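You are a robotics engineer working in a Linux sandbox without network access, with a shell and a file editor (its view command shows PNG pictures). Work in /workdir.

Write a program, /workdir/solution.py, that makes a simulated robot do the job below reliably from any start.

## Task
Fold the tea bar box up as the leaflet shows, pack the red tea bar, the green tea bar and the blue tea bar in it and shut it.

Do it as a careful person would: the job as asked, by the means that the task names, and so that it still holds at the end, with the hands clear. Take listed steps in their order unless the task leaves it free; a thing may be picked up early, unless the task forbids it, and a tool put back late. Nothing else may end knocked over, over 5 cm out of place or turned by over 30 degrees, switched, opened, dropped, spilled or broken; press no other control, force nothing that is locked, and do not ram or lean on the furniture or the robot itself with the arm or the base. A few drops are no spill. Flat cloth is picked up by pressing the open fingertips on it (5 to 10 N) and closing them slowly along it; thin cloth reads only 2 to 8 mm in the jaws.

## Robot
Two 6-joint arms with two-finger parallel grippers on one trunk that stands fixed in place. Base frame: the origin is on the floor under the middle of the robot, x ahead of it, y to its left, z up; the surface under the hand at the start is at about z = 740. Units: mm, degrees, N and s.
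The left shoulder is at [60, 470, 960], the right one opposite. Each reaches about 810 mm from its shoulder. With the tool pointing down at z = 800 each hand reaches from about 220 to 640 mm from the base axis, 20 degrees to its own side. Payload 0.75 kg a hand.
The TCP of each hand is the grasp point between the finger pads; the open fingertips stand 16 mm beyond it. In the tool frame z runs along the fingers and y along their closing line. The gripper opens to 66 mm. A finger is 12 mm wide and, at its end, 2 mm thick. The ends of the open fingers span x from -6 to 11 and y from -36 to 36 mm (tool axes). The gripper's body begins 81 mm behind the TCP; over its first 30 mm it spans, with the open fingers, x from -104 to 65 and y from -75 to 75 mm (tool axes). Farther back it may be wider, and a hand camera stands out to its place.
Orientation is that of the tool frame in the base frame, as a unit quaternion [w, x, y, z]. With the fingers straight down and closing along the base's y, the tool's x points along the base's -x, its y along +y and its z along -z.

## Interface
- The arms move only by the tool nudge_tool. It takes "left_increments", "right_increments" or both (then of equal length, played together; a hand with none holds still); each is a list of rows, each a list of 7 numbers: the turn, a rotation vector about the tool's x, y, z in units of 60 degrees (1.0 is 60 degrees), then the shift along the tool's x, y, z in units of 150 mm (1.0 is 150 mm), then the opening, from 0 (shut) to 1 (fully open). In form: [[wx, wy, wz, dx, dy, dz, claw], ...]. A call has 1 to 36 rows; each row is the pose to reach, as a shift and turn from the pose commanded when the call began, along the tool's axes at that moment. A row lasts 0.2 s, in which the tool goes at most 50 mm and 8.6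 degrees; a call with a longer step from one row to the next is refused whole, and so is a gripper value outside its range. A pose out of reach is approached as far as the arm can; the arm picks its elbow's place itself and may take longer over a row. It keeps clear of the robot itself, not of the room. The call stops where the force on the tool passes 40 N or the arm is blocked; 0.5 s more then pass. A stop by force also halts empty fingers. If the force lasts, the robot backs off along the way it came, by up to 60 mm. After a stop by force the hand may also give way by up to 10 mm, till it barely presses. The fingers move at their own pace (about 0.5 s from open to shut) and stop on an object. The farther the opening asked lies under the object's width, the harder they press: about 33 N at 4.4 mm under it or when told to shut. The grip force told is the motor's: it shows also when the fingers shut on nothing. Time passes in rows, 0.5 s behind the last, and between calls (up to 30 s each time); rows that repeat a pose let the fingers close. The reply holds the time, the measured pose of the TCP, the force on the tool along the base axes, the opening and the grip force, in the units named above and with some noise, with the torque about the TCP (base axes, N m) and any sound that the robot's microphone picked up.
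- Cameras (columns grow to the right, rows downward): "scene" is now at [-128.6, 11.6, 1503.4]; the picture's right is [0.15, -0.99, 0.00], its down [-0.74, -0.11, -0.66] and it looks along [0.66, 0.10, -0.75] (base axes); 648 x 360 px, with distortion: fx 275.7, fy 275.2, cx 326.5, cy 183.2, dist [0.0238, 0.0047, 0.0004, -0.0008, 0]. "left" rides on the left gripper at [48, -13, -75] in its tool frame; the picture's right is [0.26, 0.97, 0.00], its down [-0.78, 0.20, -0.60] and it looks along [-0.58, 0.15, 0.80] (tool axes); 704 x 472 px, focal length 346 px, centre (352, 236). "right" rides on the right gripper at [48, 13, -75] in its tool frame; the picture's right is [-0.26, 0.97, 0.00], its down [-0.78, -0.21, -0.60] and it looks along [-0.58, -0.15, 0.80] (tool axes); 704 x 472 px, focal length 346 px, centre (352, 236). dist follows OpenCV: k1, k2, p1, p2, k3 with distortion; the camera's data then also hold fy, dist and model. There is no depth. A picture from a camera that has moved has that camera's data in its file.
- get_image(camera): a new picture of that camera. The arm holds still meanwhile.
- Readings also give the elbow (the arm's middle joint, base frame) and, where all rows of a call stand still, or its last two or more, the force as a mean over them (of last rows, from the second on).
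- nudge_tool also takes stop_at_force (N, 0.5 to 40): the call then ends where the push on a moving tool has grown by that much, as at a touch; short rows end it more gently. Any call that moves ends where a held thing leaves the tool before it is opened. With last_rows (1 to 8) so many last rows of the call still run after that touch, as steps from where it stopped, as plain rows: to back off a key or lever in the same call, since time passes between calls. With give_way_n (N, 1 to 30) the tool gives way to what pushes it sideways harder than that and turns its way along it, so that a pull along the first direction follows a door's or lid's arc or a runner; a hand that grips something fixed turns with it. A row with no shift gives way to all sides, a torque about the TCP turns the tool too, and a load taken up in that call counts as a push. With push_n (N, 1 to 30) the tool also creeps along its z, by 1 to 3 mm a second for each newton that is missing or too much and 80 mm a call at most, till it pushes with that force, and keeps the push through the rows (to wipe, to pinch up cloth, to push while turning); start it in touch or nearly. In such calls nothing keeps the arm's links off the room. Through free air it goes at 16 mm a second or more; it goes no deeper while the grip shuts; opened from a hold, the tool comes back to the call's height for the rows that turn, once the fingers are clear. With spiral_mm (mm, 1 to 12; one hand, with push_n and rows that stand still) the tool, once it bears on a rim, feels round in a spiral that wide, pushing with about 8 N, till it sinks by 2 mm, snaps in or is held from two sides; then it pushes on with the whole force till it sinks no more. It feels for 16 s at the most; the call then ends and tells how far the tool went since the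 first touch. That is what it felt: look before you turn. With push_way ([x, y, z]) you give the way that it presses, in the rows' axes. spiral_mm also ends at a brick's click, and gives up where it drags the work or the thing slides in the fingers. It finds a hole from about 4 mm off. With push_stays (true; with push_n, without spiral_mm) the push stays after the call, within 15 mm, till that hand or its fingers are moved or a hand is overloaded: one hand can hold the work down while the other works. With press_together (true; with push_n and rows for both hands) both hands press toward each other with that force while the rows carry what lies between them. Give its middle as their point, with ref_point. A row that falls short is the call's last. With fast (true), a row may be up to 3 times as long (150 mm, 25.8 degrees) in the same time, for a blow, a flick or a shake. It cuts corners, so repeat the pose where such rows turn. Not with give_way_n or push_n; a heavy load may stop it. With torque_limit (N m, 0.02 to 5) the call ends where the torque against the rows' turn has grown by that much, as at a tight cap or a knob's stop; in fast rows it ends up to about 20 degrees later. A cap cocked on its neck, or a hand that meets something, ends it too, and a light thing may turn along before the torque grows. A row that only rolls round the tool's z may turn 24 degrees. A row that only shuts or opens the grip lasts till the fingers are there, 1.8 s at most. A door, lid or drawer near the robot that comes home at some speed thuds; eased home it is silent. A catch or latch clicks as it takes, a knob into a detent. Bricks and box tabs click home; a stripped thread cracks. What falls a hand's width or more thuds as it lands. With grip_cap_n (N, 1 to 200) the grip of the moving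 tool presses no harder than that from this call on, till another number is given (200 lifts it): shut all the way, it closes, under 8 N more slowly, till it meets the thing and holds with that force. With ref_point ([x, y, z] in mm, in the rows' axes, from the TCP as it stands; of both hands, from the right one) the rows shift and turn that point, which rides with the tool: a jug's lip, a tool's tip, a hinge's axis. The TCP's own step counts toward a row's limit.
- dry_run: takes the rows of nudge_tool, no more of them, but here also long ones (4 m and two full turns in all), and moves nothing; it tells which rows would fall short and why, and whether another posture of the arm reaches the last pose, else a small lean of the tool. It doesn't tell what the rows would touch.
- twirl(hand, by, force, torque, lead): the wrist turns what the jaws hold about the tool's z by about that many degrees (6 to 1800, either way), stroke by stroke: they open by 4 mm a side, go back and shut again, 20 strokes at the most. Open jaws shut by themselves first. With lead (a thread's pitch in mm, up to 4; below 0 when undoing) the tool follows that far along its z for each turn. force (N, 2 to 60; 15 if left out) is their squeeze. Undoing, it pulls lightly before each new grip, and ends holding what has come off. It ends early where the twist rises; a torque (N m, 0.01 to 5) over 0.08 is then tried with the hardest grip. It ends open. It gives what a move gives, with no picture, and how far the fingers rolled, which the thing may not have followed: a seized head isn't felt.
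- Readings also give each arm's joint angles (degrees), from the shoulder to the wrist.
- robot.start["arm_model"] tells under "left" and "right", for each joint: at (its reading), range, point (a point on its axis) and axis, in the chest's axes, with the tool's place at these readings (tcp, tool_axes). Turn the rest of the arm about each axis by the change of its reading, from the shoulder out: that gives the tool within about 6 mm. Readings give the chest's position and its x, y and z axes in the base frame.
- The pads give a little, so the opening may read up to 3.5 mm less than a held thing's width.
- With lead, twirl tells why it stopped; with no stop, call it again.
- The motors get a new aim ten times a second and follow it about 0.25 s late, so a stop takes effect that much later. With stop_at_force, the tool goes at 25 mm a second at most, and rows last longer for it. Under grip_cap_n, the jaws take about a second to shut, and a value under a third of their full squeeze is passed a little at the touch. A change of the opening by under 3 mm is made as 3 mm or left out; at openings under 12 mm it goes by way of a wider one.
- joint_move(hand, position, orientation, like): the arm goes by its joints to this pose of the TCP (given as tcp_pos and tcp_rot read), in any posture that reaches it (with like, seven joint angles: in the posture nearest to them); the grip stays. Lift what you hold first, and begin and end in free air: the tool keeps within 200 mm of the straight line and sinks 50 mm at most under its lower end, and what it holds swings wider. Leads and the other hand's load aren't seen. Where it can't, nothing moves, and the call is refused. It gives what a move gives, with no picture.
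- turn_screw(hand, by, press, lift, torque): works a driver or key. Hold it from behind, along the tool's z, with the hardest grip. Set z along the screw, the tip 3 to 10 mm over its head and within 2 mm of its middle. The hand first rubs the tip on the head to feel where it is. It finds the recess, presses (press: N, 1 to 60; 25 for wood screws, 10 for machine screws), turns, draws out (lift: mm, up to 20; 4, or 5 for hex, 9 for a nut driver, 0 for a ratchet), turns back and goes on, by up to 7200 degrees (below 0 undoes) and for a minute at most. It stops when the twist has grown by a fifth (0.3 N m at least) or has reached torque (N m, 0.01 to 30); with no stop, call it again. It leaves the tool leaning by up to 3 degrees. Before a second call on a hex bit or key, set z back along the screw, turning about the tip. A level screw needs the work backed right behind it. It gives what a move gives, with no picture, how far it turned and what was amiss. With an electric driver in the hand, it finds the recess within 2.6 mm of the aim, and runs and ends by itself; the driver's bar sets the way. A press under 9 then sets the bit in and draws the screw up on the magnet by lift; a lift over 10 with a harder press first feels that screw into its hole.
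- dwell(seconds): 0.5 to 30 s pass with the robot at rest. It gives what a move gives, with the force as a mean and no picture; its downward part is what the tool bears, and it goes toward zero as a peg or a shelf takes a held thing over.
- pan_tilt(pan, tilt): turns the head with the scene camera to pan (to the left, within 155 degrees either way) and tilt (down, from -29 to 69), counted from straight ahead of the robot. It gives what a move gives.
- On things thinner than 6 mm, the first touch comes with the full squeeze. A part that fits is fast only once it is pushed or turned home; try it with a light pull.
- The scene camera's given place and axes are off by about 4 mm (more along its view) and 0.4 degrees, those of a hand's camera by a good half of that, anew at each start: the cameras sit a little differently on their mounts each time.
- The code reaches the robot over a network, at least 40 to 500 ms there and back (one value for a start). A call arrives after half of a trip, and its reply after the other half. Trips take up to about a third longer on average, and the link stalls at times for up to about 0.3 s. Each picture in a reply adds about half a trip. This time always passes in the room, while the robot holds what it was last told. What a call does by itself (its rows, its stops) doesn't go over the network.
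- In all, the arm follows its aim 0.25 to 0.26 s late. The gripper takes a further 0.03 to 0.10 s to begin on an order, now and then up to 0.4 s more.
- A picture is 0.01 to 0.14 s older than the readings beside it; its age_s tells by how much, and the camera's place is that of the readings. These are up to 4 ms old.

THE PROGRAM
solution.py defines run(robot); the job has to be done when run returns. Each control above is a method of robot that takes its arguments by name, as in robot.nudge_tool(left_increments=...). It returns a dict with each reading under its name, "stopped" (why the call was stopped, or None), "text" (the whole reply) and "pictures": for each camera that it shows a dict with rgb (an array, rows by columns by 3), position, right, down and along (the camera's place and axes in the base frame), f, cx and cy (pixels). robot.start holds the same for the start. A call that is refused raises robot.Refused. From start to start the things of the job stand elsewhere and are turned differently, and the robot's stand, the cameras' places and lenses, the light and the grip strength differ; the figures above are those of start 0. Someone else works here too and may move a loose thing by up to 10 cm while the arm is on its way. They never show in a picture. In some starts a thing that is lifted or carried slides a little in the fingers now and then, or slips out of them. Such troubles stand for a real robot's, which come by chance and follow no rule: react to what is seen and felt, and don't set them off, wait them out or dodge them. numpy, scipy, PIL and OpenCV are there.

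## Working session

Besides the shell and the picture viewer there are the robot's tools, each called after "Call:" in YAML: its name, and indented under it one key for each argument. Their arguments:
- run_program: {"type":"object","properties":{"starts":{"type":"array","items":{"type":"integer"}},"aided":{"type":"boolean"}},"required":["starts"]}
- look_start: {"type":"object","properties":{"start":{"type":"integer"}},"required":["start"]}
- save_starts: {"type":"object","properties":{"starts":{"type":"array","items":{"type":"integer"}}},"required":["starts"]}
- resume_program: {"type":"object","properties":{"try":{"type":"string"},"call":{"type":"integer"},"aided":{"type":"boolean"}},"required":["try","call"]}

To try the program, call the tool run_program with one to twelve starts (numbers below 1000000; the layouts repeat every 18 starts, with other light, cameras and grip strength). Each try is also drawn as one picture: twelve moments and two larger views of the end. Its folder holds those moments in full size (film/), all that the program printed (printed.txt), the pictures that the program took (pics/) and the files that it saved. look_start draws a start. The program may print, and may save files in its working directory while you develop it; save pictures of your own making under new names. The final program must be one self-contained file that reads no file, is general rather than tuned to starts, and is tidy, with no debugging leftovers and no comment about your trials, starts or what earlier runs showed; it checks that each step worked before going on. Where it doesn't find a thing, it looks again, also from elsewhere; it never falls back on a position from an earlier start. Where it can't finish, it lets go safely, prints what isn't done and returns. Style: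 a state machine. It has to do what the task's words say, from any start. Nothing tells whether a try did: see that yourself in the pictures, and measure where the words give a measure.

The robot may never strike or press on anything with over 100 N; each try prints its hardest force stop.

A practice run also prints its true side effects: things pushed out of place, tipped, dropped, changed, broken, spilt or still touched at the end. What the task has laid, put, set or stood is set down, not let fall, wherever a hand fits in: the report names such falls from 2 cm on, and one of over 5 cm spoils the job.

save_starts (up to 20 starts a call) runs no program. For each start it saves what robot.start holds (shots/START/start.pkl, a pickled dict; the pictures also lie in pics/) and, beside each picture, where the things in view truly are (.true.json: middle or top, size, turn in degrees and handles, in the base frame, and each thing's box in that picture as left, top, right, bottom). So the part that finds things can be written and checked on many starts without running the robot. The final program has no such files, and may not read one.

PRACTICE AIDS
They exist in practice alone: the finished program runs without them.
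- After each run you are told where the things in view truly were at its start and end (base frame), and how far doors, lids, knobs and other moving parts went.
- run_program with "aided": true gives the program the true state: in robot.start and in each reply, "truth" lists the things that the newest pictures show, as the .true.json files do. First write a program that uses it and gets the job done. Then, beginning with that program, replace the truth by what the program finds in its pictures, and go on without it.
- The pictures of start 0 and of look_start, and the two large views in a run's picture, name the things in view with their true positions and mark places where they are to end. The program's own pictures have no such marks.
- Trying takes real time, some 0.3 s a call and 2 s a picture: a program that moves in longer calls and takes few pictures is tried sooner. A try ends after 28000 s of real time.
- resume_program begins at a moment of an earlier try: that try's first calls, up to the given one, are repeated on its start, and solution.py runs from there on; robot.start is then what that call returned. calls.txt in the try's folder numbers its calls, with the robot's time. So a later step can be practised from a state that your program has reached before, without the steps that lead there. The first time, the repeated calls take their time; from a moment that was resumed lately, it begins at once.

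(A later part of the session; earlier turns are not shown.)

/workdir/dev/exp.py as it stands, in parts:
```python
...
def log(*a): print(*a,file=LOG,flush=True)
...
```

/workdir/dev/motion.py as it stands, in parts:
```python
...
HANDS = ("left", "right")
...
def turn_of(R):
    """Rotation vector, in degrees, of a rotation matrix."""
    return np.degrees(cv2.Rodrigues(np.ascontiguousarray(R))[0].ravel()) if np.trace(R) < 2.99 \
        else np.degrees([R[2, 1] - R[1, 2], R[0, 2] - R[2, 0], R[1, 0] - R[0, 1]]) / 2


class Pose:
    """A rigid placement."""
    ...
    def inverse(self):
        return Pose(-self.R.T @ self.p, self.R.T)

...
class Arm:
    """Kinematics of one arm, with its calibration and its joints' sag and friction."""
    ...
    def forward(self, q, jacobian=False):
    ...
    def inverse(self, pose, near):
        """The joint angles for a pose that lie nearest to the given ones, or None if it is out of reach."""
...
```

View /tmp/m.png

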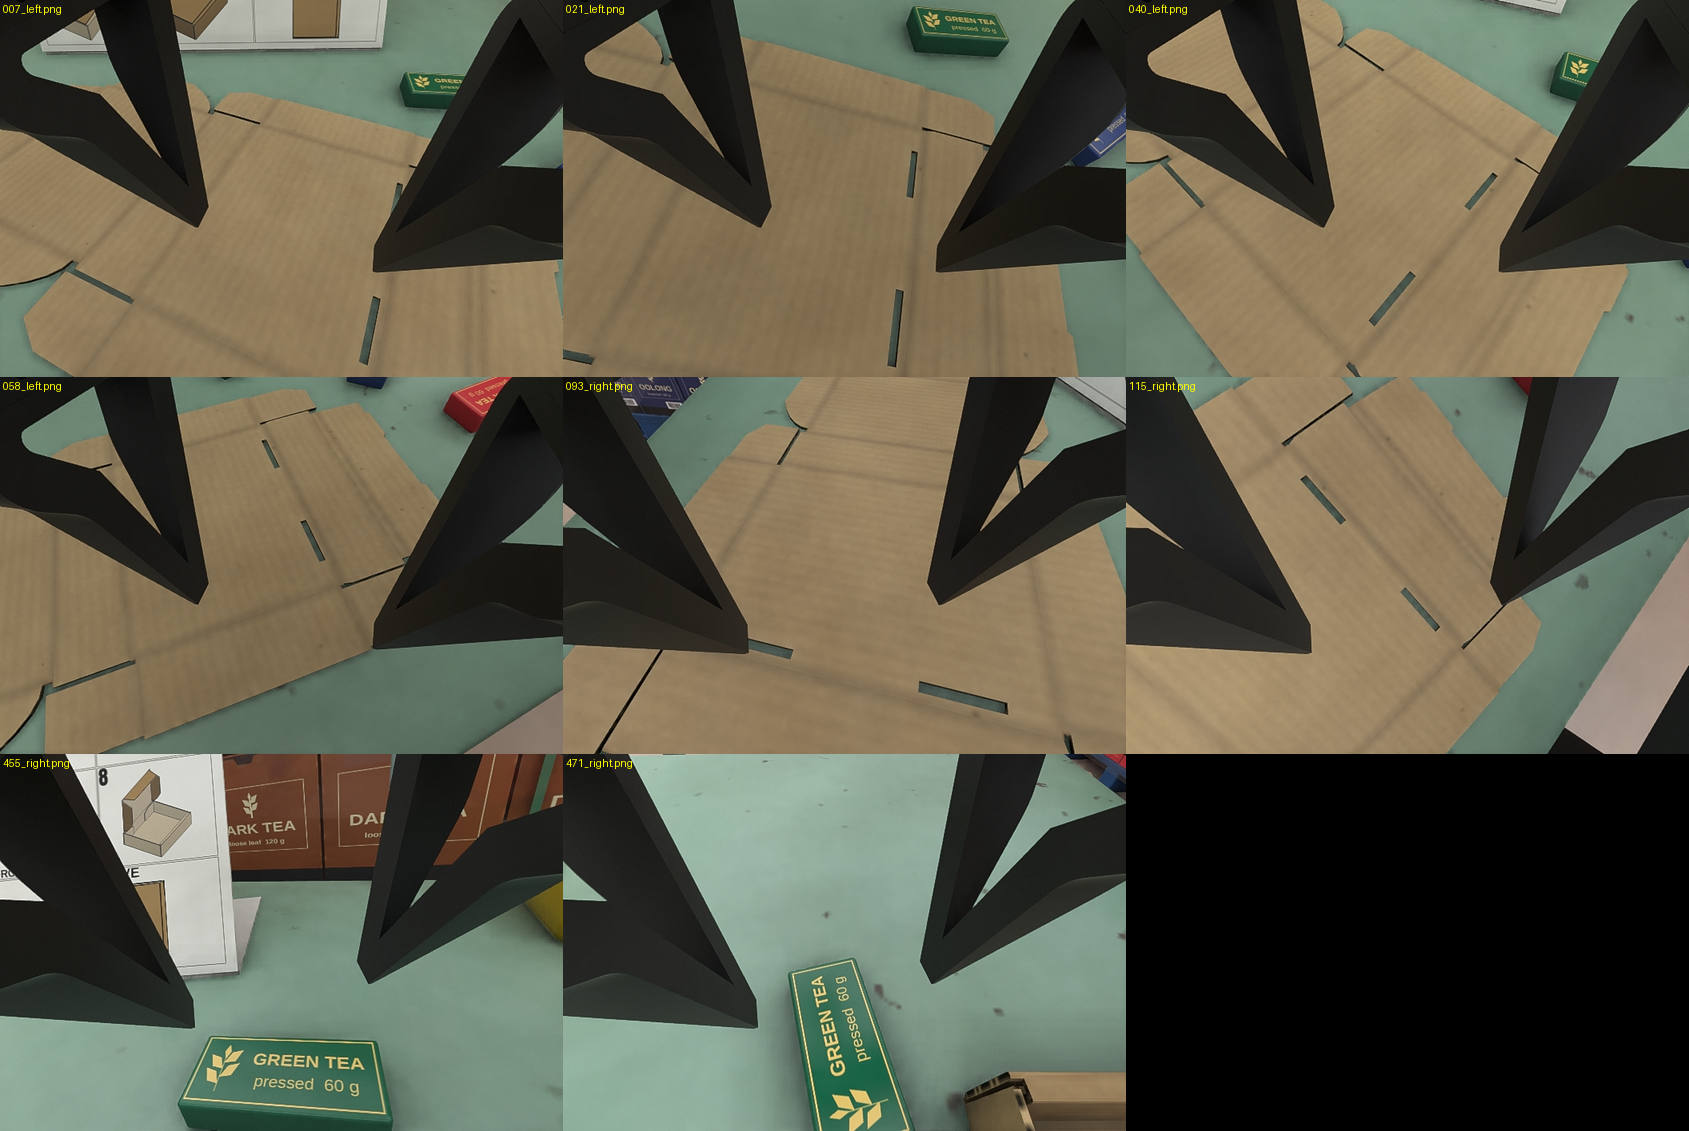

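```bash
cd /workdir; cat > /tmp/t1.py <<'E'
import pickle,glob,numpy as np,cv2,sys
exec(open('/workdir/dev/motion.py').read())
np.set_printoptions(precision=2,suppress=True,linewidth=200)
for h in HANDS:
  for n in sorted(int(d.split('/')[-1]) for d in glob.glob('shots/*')):
    s=pickle.load(open(f'shots/{n}/start.pkl','rb')); a=Arm(s,h); p=s['pictures'][h]
    C=a.read.inverse()@Pose(p['position'],np.array([p['right'],p['down'],p['along']]).T)
    if n==0: C0=C
    g=cv2.GaussianBlur(p['rgb'].astype('f4').max(-1),(0,0),.8)
    # tips: topmost dark px in windows
    out=[]
    for x0,x1 in ((200,290),(400,490)):
        W=g[110:230,x0:x1]<45
        n_,lab,st,_=cv2.connectedComponentsWithStats(W.astype('u1'))
        ys,xs=np.nonzero(lab==(1+st[1:,4].argmax())) if n_>1 else ([0],[0])
        k=np.argmin(ys); out+=[xs[k]+x0,ys[k]+110]
    if n<14: print(h,n,C.p,turn_of(C0.R.T@C.R),p['f'],p['cx'],p['cy'],out,s[h+'_grip_width'])
E
python3 /tmp/t1.py
```

```text
left 0 [ 47.54 -12.   -74.29] [0. 0. 0.] 346.3 352.0 236.0 [np.int64(233), np.int64(128), np.int64(476), np.int64(188)] 66.1
left 1 [ 46.85 -13.05 -73.5 ] [0.07 0.03 0.01] 346.3 352.0 236.0 [np.int64(220), np.int64(126), np.int64(472), np.int64(180)] 66.0
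left 2 [ 47.64 -12.45 -74.07] [ 0.08 -0.03  0.01] 346.3 352.0 236.0 [np.int64(224), np.int64(136), np.int64(470), np.int64(194)] 66.0
left 3 [ 47.99 -12.05 -73.96] [-0.02  0.07 -0.02] 346.3 352.0 236.0 [np.int64(207), np.int64(183), np.int64(469), np.int64(191)] 66.0
left 4 [ 48.18 -12.96 -73.88] [ 0.   -0.03 -0.08] 346.3 352.0 236.0 [np.int64(220), np.int64(133), np.int64(457), np.int64(188)] 66.0
left 5 [ 46.8  -12.35 -73.49] [-0.05 -0.04 -0.1 ] 346.3 352.0 236.0 [np.int64(212), np.int64(184), 400, 110] 66.1
left 6 [ 47.41 -12.15 -73.86] [ 0.1   0.09 -0.08] 346.3 352.0 236.0 [np.int64(219), np.int64(134), np.int64(466), np.int64(191)] 66.0
left 7 [ 48.18 -13.11 -73.8 ] [0.1  0.05 0.01] 346.3 352.0 236.0 [np.int64(207), np.int64(186), np.int64(479), np.int64(209)] 66.0
left 8 [ 46.94 -13.2  -74.16] [ 0.09  0.01 -0.06] 346.3 352.0 236.0 [np.int64(229), np.int64(124), np.int64(473), np.int64(183)] 66.0
left 9 [ 48.07 -12.21 -74.08] [ 0.15 -0.02 -0.06] 346.3 352.0 236.0 [np.int64(226), np.int64(127), np.int64(467), np.int64(185)] 66.0
left 10 [ 47.46 -12.85 -73.97] [ 0.06  0.01 -0.01] 346.3 352.0 236.0 [np.int64(230), np.int64(139), np.int64(462), np.int64(197)] 66.0
left 11 [ 48.3  -13.15 -73.88] [ 0.03  0.04 -0.08] 346.3 352.0 236.0 [np.int64(220), np.int64(132), np.int64(454), np.int64(190)] 66.0
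left 12 [ 46.89 -12.81 -73.9 ] [ 0.1  -0.07 -0.13] 346.3 352.0 236.0 [np.int64(231), np.int64(123), np.int64(462), np.int64(182)] 66.0
left 13 [ 47.03 -11.95 -73.62] [ 0.13  0.03 -0.18] 346.3 352.0 236.0 [np.int64(204), np.int64(125), np.int64(466), np.int64(186)] 66.1
right 0 [ 47.61  11.73 -75.27] [0. 0. 0.] 346.3 352.0 236.0 [np.int64(237), np.int64(189), np.int64(465), np.int64(132)] 66.1
right 1 [ 48.52  12.27 -76.03] [ 0.12  0.02 -0.02] 346.3 352.0 236.0 [np.int64(238), np.int64(203), 400, 110] 66.0
right 2 [ 47.51  11.98 -75.4 ] [ 0.05 -0.03 -0.05] 346.3 352.0 236.0 [np.int64(242), np.int64(187), np.int64(470), np.int64(131)] 66.0
right 3 [ 46.81  12.18 -75.6 ] [ 0.07  0.16 -0.03] 346.3 352.0 236.0 [np.int64(239), np.int64(189), np.int64(465), np.int64(143)] 66.0
right 4 [ 47.7   13.43 -75.8 ] [ 0.07  0.06 -0.07] 346.3 352.0 236.0 [np.int64(231), np.int64(188), np.int64(486), np.int64(133)] 66.0
right 5 [ 48.31  12.28 -75.39] [ 0.01 -0.04 -0.04] 346.3 352.0 236.0 [np.int64(227), np.int64(205), np.int64(484), np.int64(187)] 66.1
right 6 [ 47.86  11.63 -75.51] [ 0.09 -0.07 -0.1 ] 346.3 352.0 236.0 [np.int64(228), np.int64(189), np.int64(464), np.int64(131)] 66.0
right 7 [ 47.31  13.63 -75.64] [ 0.12 -0.01  0.01] 346.3 352.0 236.0 [np.int64(236), np.int64(195), 400, 110] 66.0
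right 8 [ 48.58  12.63 -75.36] [ 0.03 -0.01 -0.04] 346.3 352.0 236.0 [np.int64(225), np.int64(193), np.int64(461), np.int64(135)] 66.0
right 9 [ 46.71  12.82 -75.78] [ 0.11  0.04 -0.05] 346.3 352.0 236.0 [np.int64(232), np.int64(190), np.int64(468), np.int64(132)] 66.0
right 10 [ 48.05  13.62 -75.78] [0.05 0.04 0.03] 346.3 352.0 236.0 [np.int64(235), np.int64(188), np.int64(469), np.int64(131)] 66.0
right 11 [ 47.43  13.42 -75.69] [ 0.19 -0.    0.07] 346.3 352.0 236.0 [np.int64(233), np.int64(192), np.int64(488), np.int64(186)] 66.0
right 12 [ 48.29  12.44 -75.58] [ 0.06  0.01 -0.04] 346.3 352.0 236.0 [np.int64(238), np.int64(189), np.int64(472), np.int64(131)] 66.0
right 13 [ 48.01  11.54 -75.61] [ 0.08  0.11 -0.09] 346.3 352.0 236.0 [np.int64(239), np.int64(185), 400, 110] 66.1
```

```bash
cd /workdir; python3 - <<'E'
from PIL import Image
fs=['runs/033_start4/pics/055_scene.png','runs/033_start4/pics/150_scene.png','runs/033_start4/pics/216_scene.png']
import glob
fs+=[sorted(glob.glob('runs/047_start4/pics/*_scene.png'))[-1],sorted(glob.glob('runs/053_start4/pics/*_scene.png'))[-1],sorted(glob.glob('runs/055_start4/pics/*_scene.png'))[-1]]
o=Image.new('RGB',(1800,1280))
for i,f in enumerate(fs):
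    im=Image.open(f); print(f,im.size); o.paste(im.crop((180,110,420,270)).resize((600,400),Image.BICUBIC),((i%3)*600,(i//3)*400))
for i,f in enumerate(['runs/034_start4/pics/213_left.png','runs/034_start4/pics/214_right.png','runs/039_start4/pics/250_right.png']):
    o.paste(Image.open(f).rotate(180).resize((600,402)),(i*600,800))
o.crop((0,0,1800,1202)).save('/tmp/m.png')
E
```

```text
runs/033_start4/pics/055_scene.png (648, 360)
runs/033_start4/pics/150_scene.png (648, 360)
runs/033_start4/pics/216_scene.png (648, 360)
runs/047_start4/pics/336_scene.png (648, 360)
runs/053_start4/pics/522_scene.png (648, 360)
runs/055_start4/pics/482_scene.png (648, 360)
```

View /tmp/m.png

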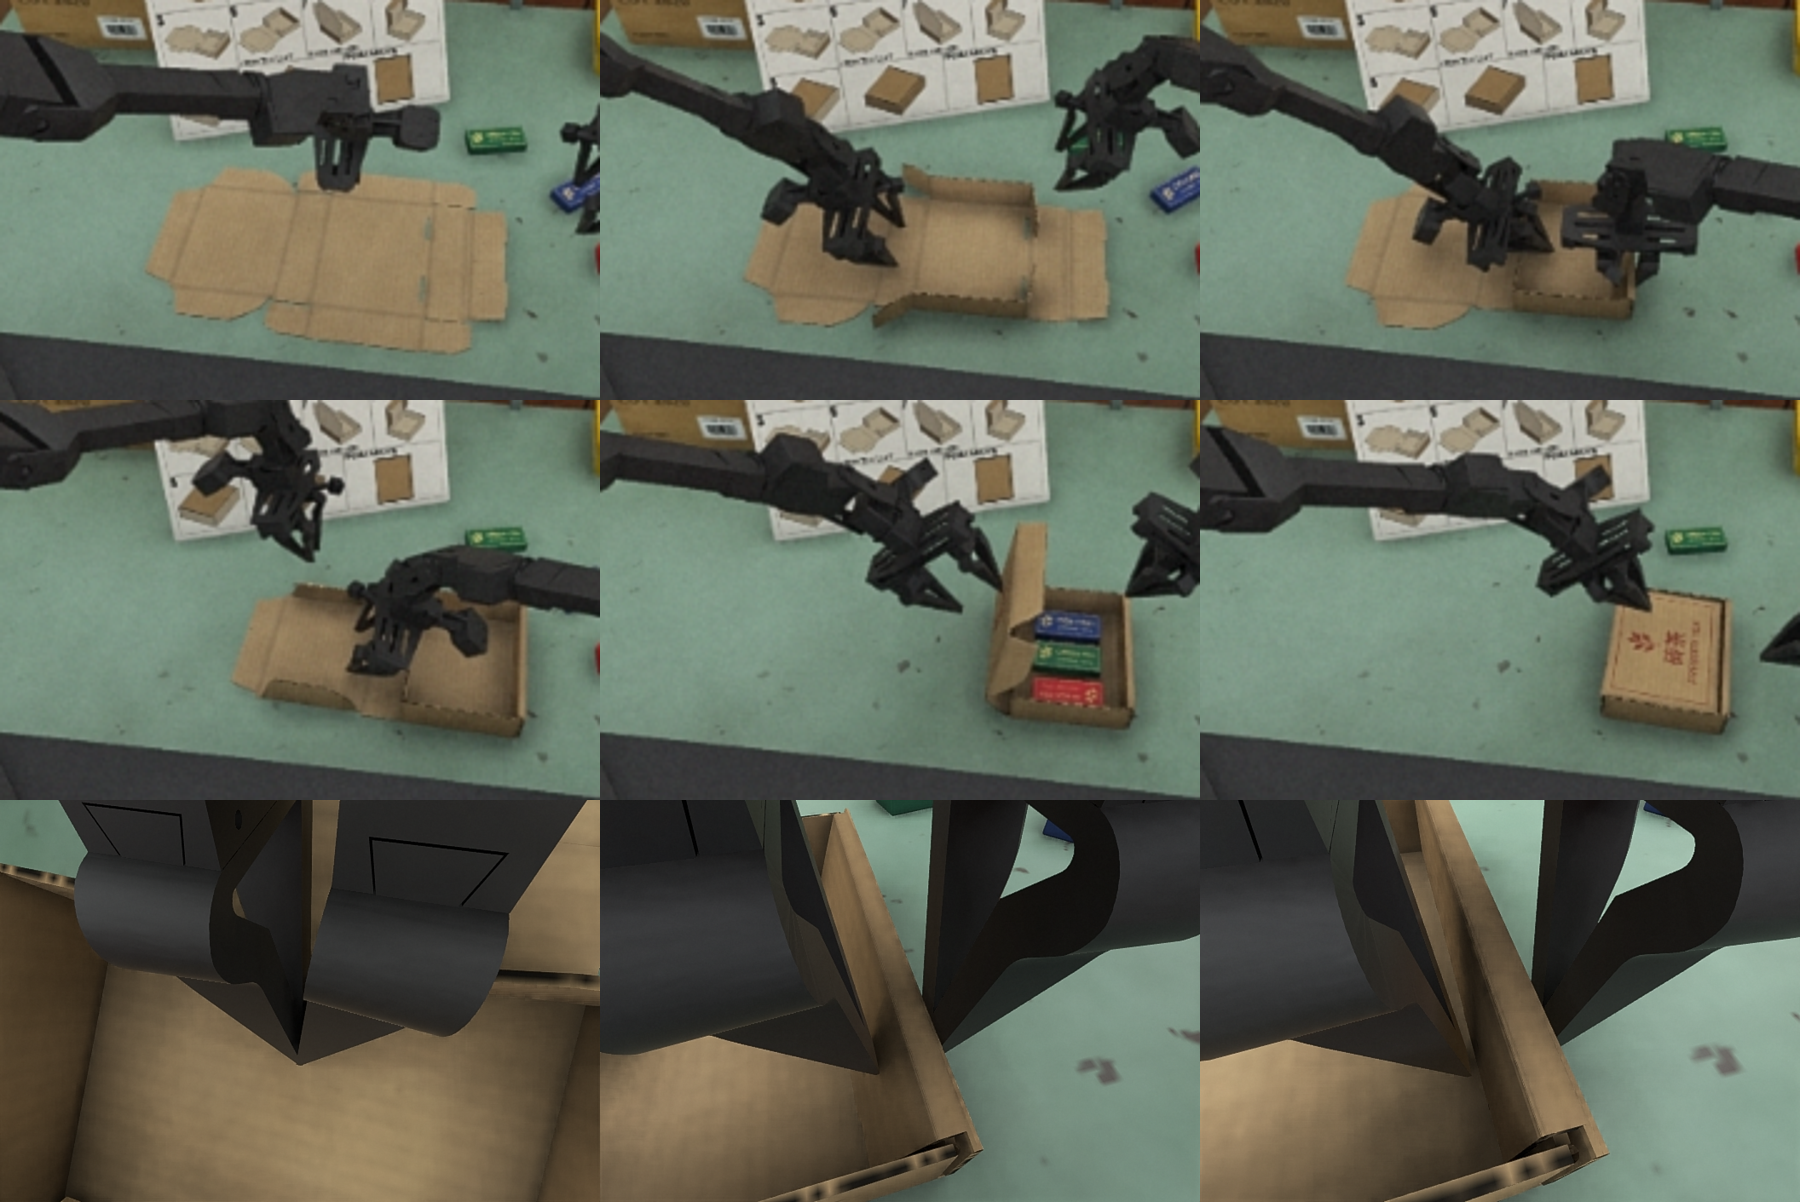

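```bash
cd /workdir; cat > /tmp/t2.py <<'E'
import pickle,glob,numpy as np,cv2,sys,json
exec(open('/workdir/dev/motion.py').read())
np.set_printoptions(precision=2,suppress=True,linewidth=200)
L=pickle.load(open('runs/004_start4/log.pkl','rb')); print(type(L),len(L)); e=L[3] if isinstance(L,list) else L
print({k:(type(v).__name__) for k,v in e.items()} if isinstance(e,dict) else [type(x) for x in e])
print(open('runs/004_start4/pics/007_left.json').read())
print(open('shots/4/pics/000_scene.json').read())
T=json.load(open('shots/4/pics/000_scene.true.json')); print(type(T), T.keys() if isinstance(T,dict) else '')
for t in (T if isinstance(T,list) else T['things'])[:30]:
    if 'box ' not in t['name'] or 'lid flap' in t['name']: print(t)
E
python3 /tmp/t2.py; ls runs/004_start4 runs/055_start4
```

```text
<class 'dict'> 2
{'log': 'list', 'start': 'dict'}
{"position": [310.0, -7.2, 913.7], "right": [-0.2667, 0.9638, 0.0061], "down": [0.777, 0.2113, 0.593], "along": [0.5702, 0.1629, -0.8051], "f": 346.3, "cx": 352.0, "cy": 236.0, "age_s": 0.041}
{"position": [-129.9, 9.1, 1500.9], "right": [0.1166, -0.9932, 0.0], "down": [-0.7627, -0.0895, -0.6406], "along": [0.6362, 0.0747, -0.7679], "f": 279.1, "cx": 326.5, "cy": 183.2, "fy": 278.6, "dist": [0.0238, 0.0047, 0.0004, -0.0008, 0], "model": "radial", "age_s": 0.03}
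<class 'dict'> dict_keys(['time_s', 'things'])
{'name': 'tea bar box', 'centre': [404.0, 11.0, 741.0], 'size': [173.0, 143.0, 3.0], 'yaw': -6.0, 'tilt': 0, 'foot_top_z': [740.0, 743.0], 'box': [317, 184, 370, 234]}
{'name': 'tea bar', 'centre': [405.0, -271.0, 749.0], 'size': [85.0, 38.0, 18.0], 'yaw': 91.0, 'tilt': 0, 'foot_top_z': [740.0, 758.0], 'box': [418, 207, 448, 222]}
{'name': 'tea bar', 'centre': [597.0, -99.0, 749.0], 'size': [85.0, 38.0, 18.0], 'yaw': -78.0, 'tilt': 0, 'foot_top_z': [740.0, 758.0], 'box': [365, 161, 391, 172]}
{'name': 'tea bar', 'centre': [518.0, -218.0, 749.0], 'size': [85.0, 38.0, 18.0], 'yaw': -51.0, 'tilt': 0, 'foot_top_z': [740.0, 758.0], 'box': [400, 176, 426, 195]}
{'name': 'tea bar box lid flap', 'centre': [431.0, 277.0, 741.0], 'handles': [[432.0, 288.0, 741.0]], 'moves': 'turns', 'axis': [1.0, -0.1, 0.0], 'pivot': [429.0, 259.0, 741.0], 'now': 0.0, 'shut_open': [90.0, 0.0], 'box': [255, 178, 279, 212]}
runs/004_start4:
calls.txt
film
film.png
log.pkl
pics
printed.txt
solution.py

runs/055_start4:
calls.txt
film
film.png
log.txt
pics
printed.txt
solution.py
state401.pkl
state410.pkl
state412.pkl
state420.pkl
```

```bash
cd /workdir; cat > /tmp/t2.py <<'E'
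import pickle,glob,numpy as np,cv2,sys,json
exec(open('/workdir/dev/motion.py').read())
np.set_printoptions(precision=2,suppress=True,linewidth=200)
L=pickle.load(open('runs/004_start4/log.pkl','rb')); print(len(L['log'])); e=L['log'][3]
print({k:(type(v).__name__) for k,v in e.items()} if isinstance(e,dict) else [type(x) if not isinstance(x,dict) else list(x) for x in e])
for h in HANDS:
  S=[]
  for n in sorted(int(d.split('/')[-1]) for d in glob.glob('shots/*')):
    s=pickle.load(open(f'shots/{n}/start.pkl','rb')); a=Arm(s,h); p=s['pictures'][h]
    G=Pose(p['position'],np.array([p['right'],p['down'],p['along']]).T)
    C=a.read.inverse()@G; D=a.forward(np.array(s[h+'_joint angles'])[a.JOINTS]).inverse()@G
    S.append([*C.p,*D.p,*D.R.T.ravel()])
  print(h,np.mean(S,0).round(4).tolist(),np.std(S,0))
E
python3 /tmp/t2.py; python3 - <<'E'
from PIL import Image
o=Image.new('RGB',(1600,900))
for i,f in enumerate(['/workdir/runs/004_start4/pics/021_left.png','/workdir/runs/004_start4/pics/115_right.png']):
    o.paste(Image.open(f).crop((150,90,550,240)).resize((1200,450),Image.BICUBIC),(0,i*450))
o.crop((0,0,1200,900)).save('/tmp/m.png')
E
```

```text
44
{'h': 'str', 'p': 'ndarray', 'R': 'ndarray', 'q': 'ndarray', 'r': 'dict', 'r2': 'dict', 'im': 'dict'}
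left [47.5885, -12.5974, -73.9163, 47.5571, -12.6664, -73.9215, 0.2566, 0.9665, 0.0001, -0.775, 0.2058, -0.5975, -0.5776, 0.1532, 0.8019] [0.44 0.52 0.21 0.45 0.56 0.31 0.   0.   0.   0.   0.   0.   0.   0.   0.  ]
right [47.7594, 12.5738, -75.5928, 47.8074, 12.61, -75.5514, -0.257, 0.9664, -0.0002, -0.7751, -0.2062, -0.5973, -0.5773, -0.1534, 0.802] [0.53 0.67 0.22 0.51 0.68 0.27 0.   0.   0.   0.   0.   0.   0.   0.   0.  ]
```

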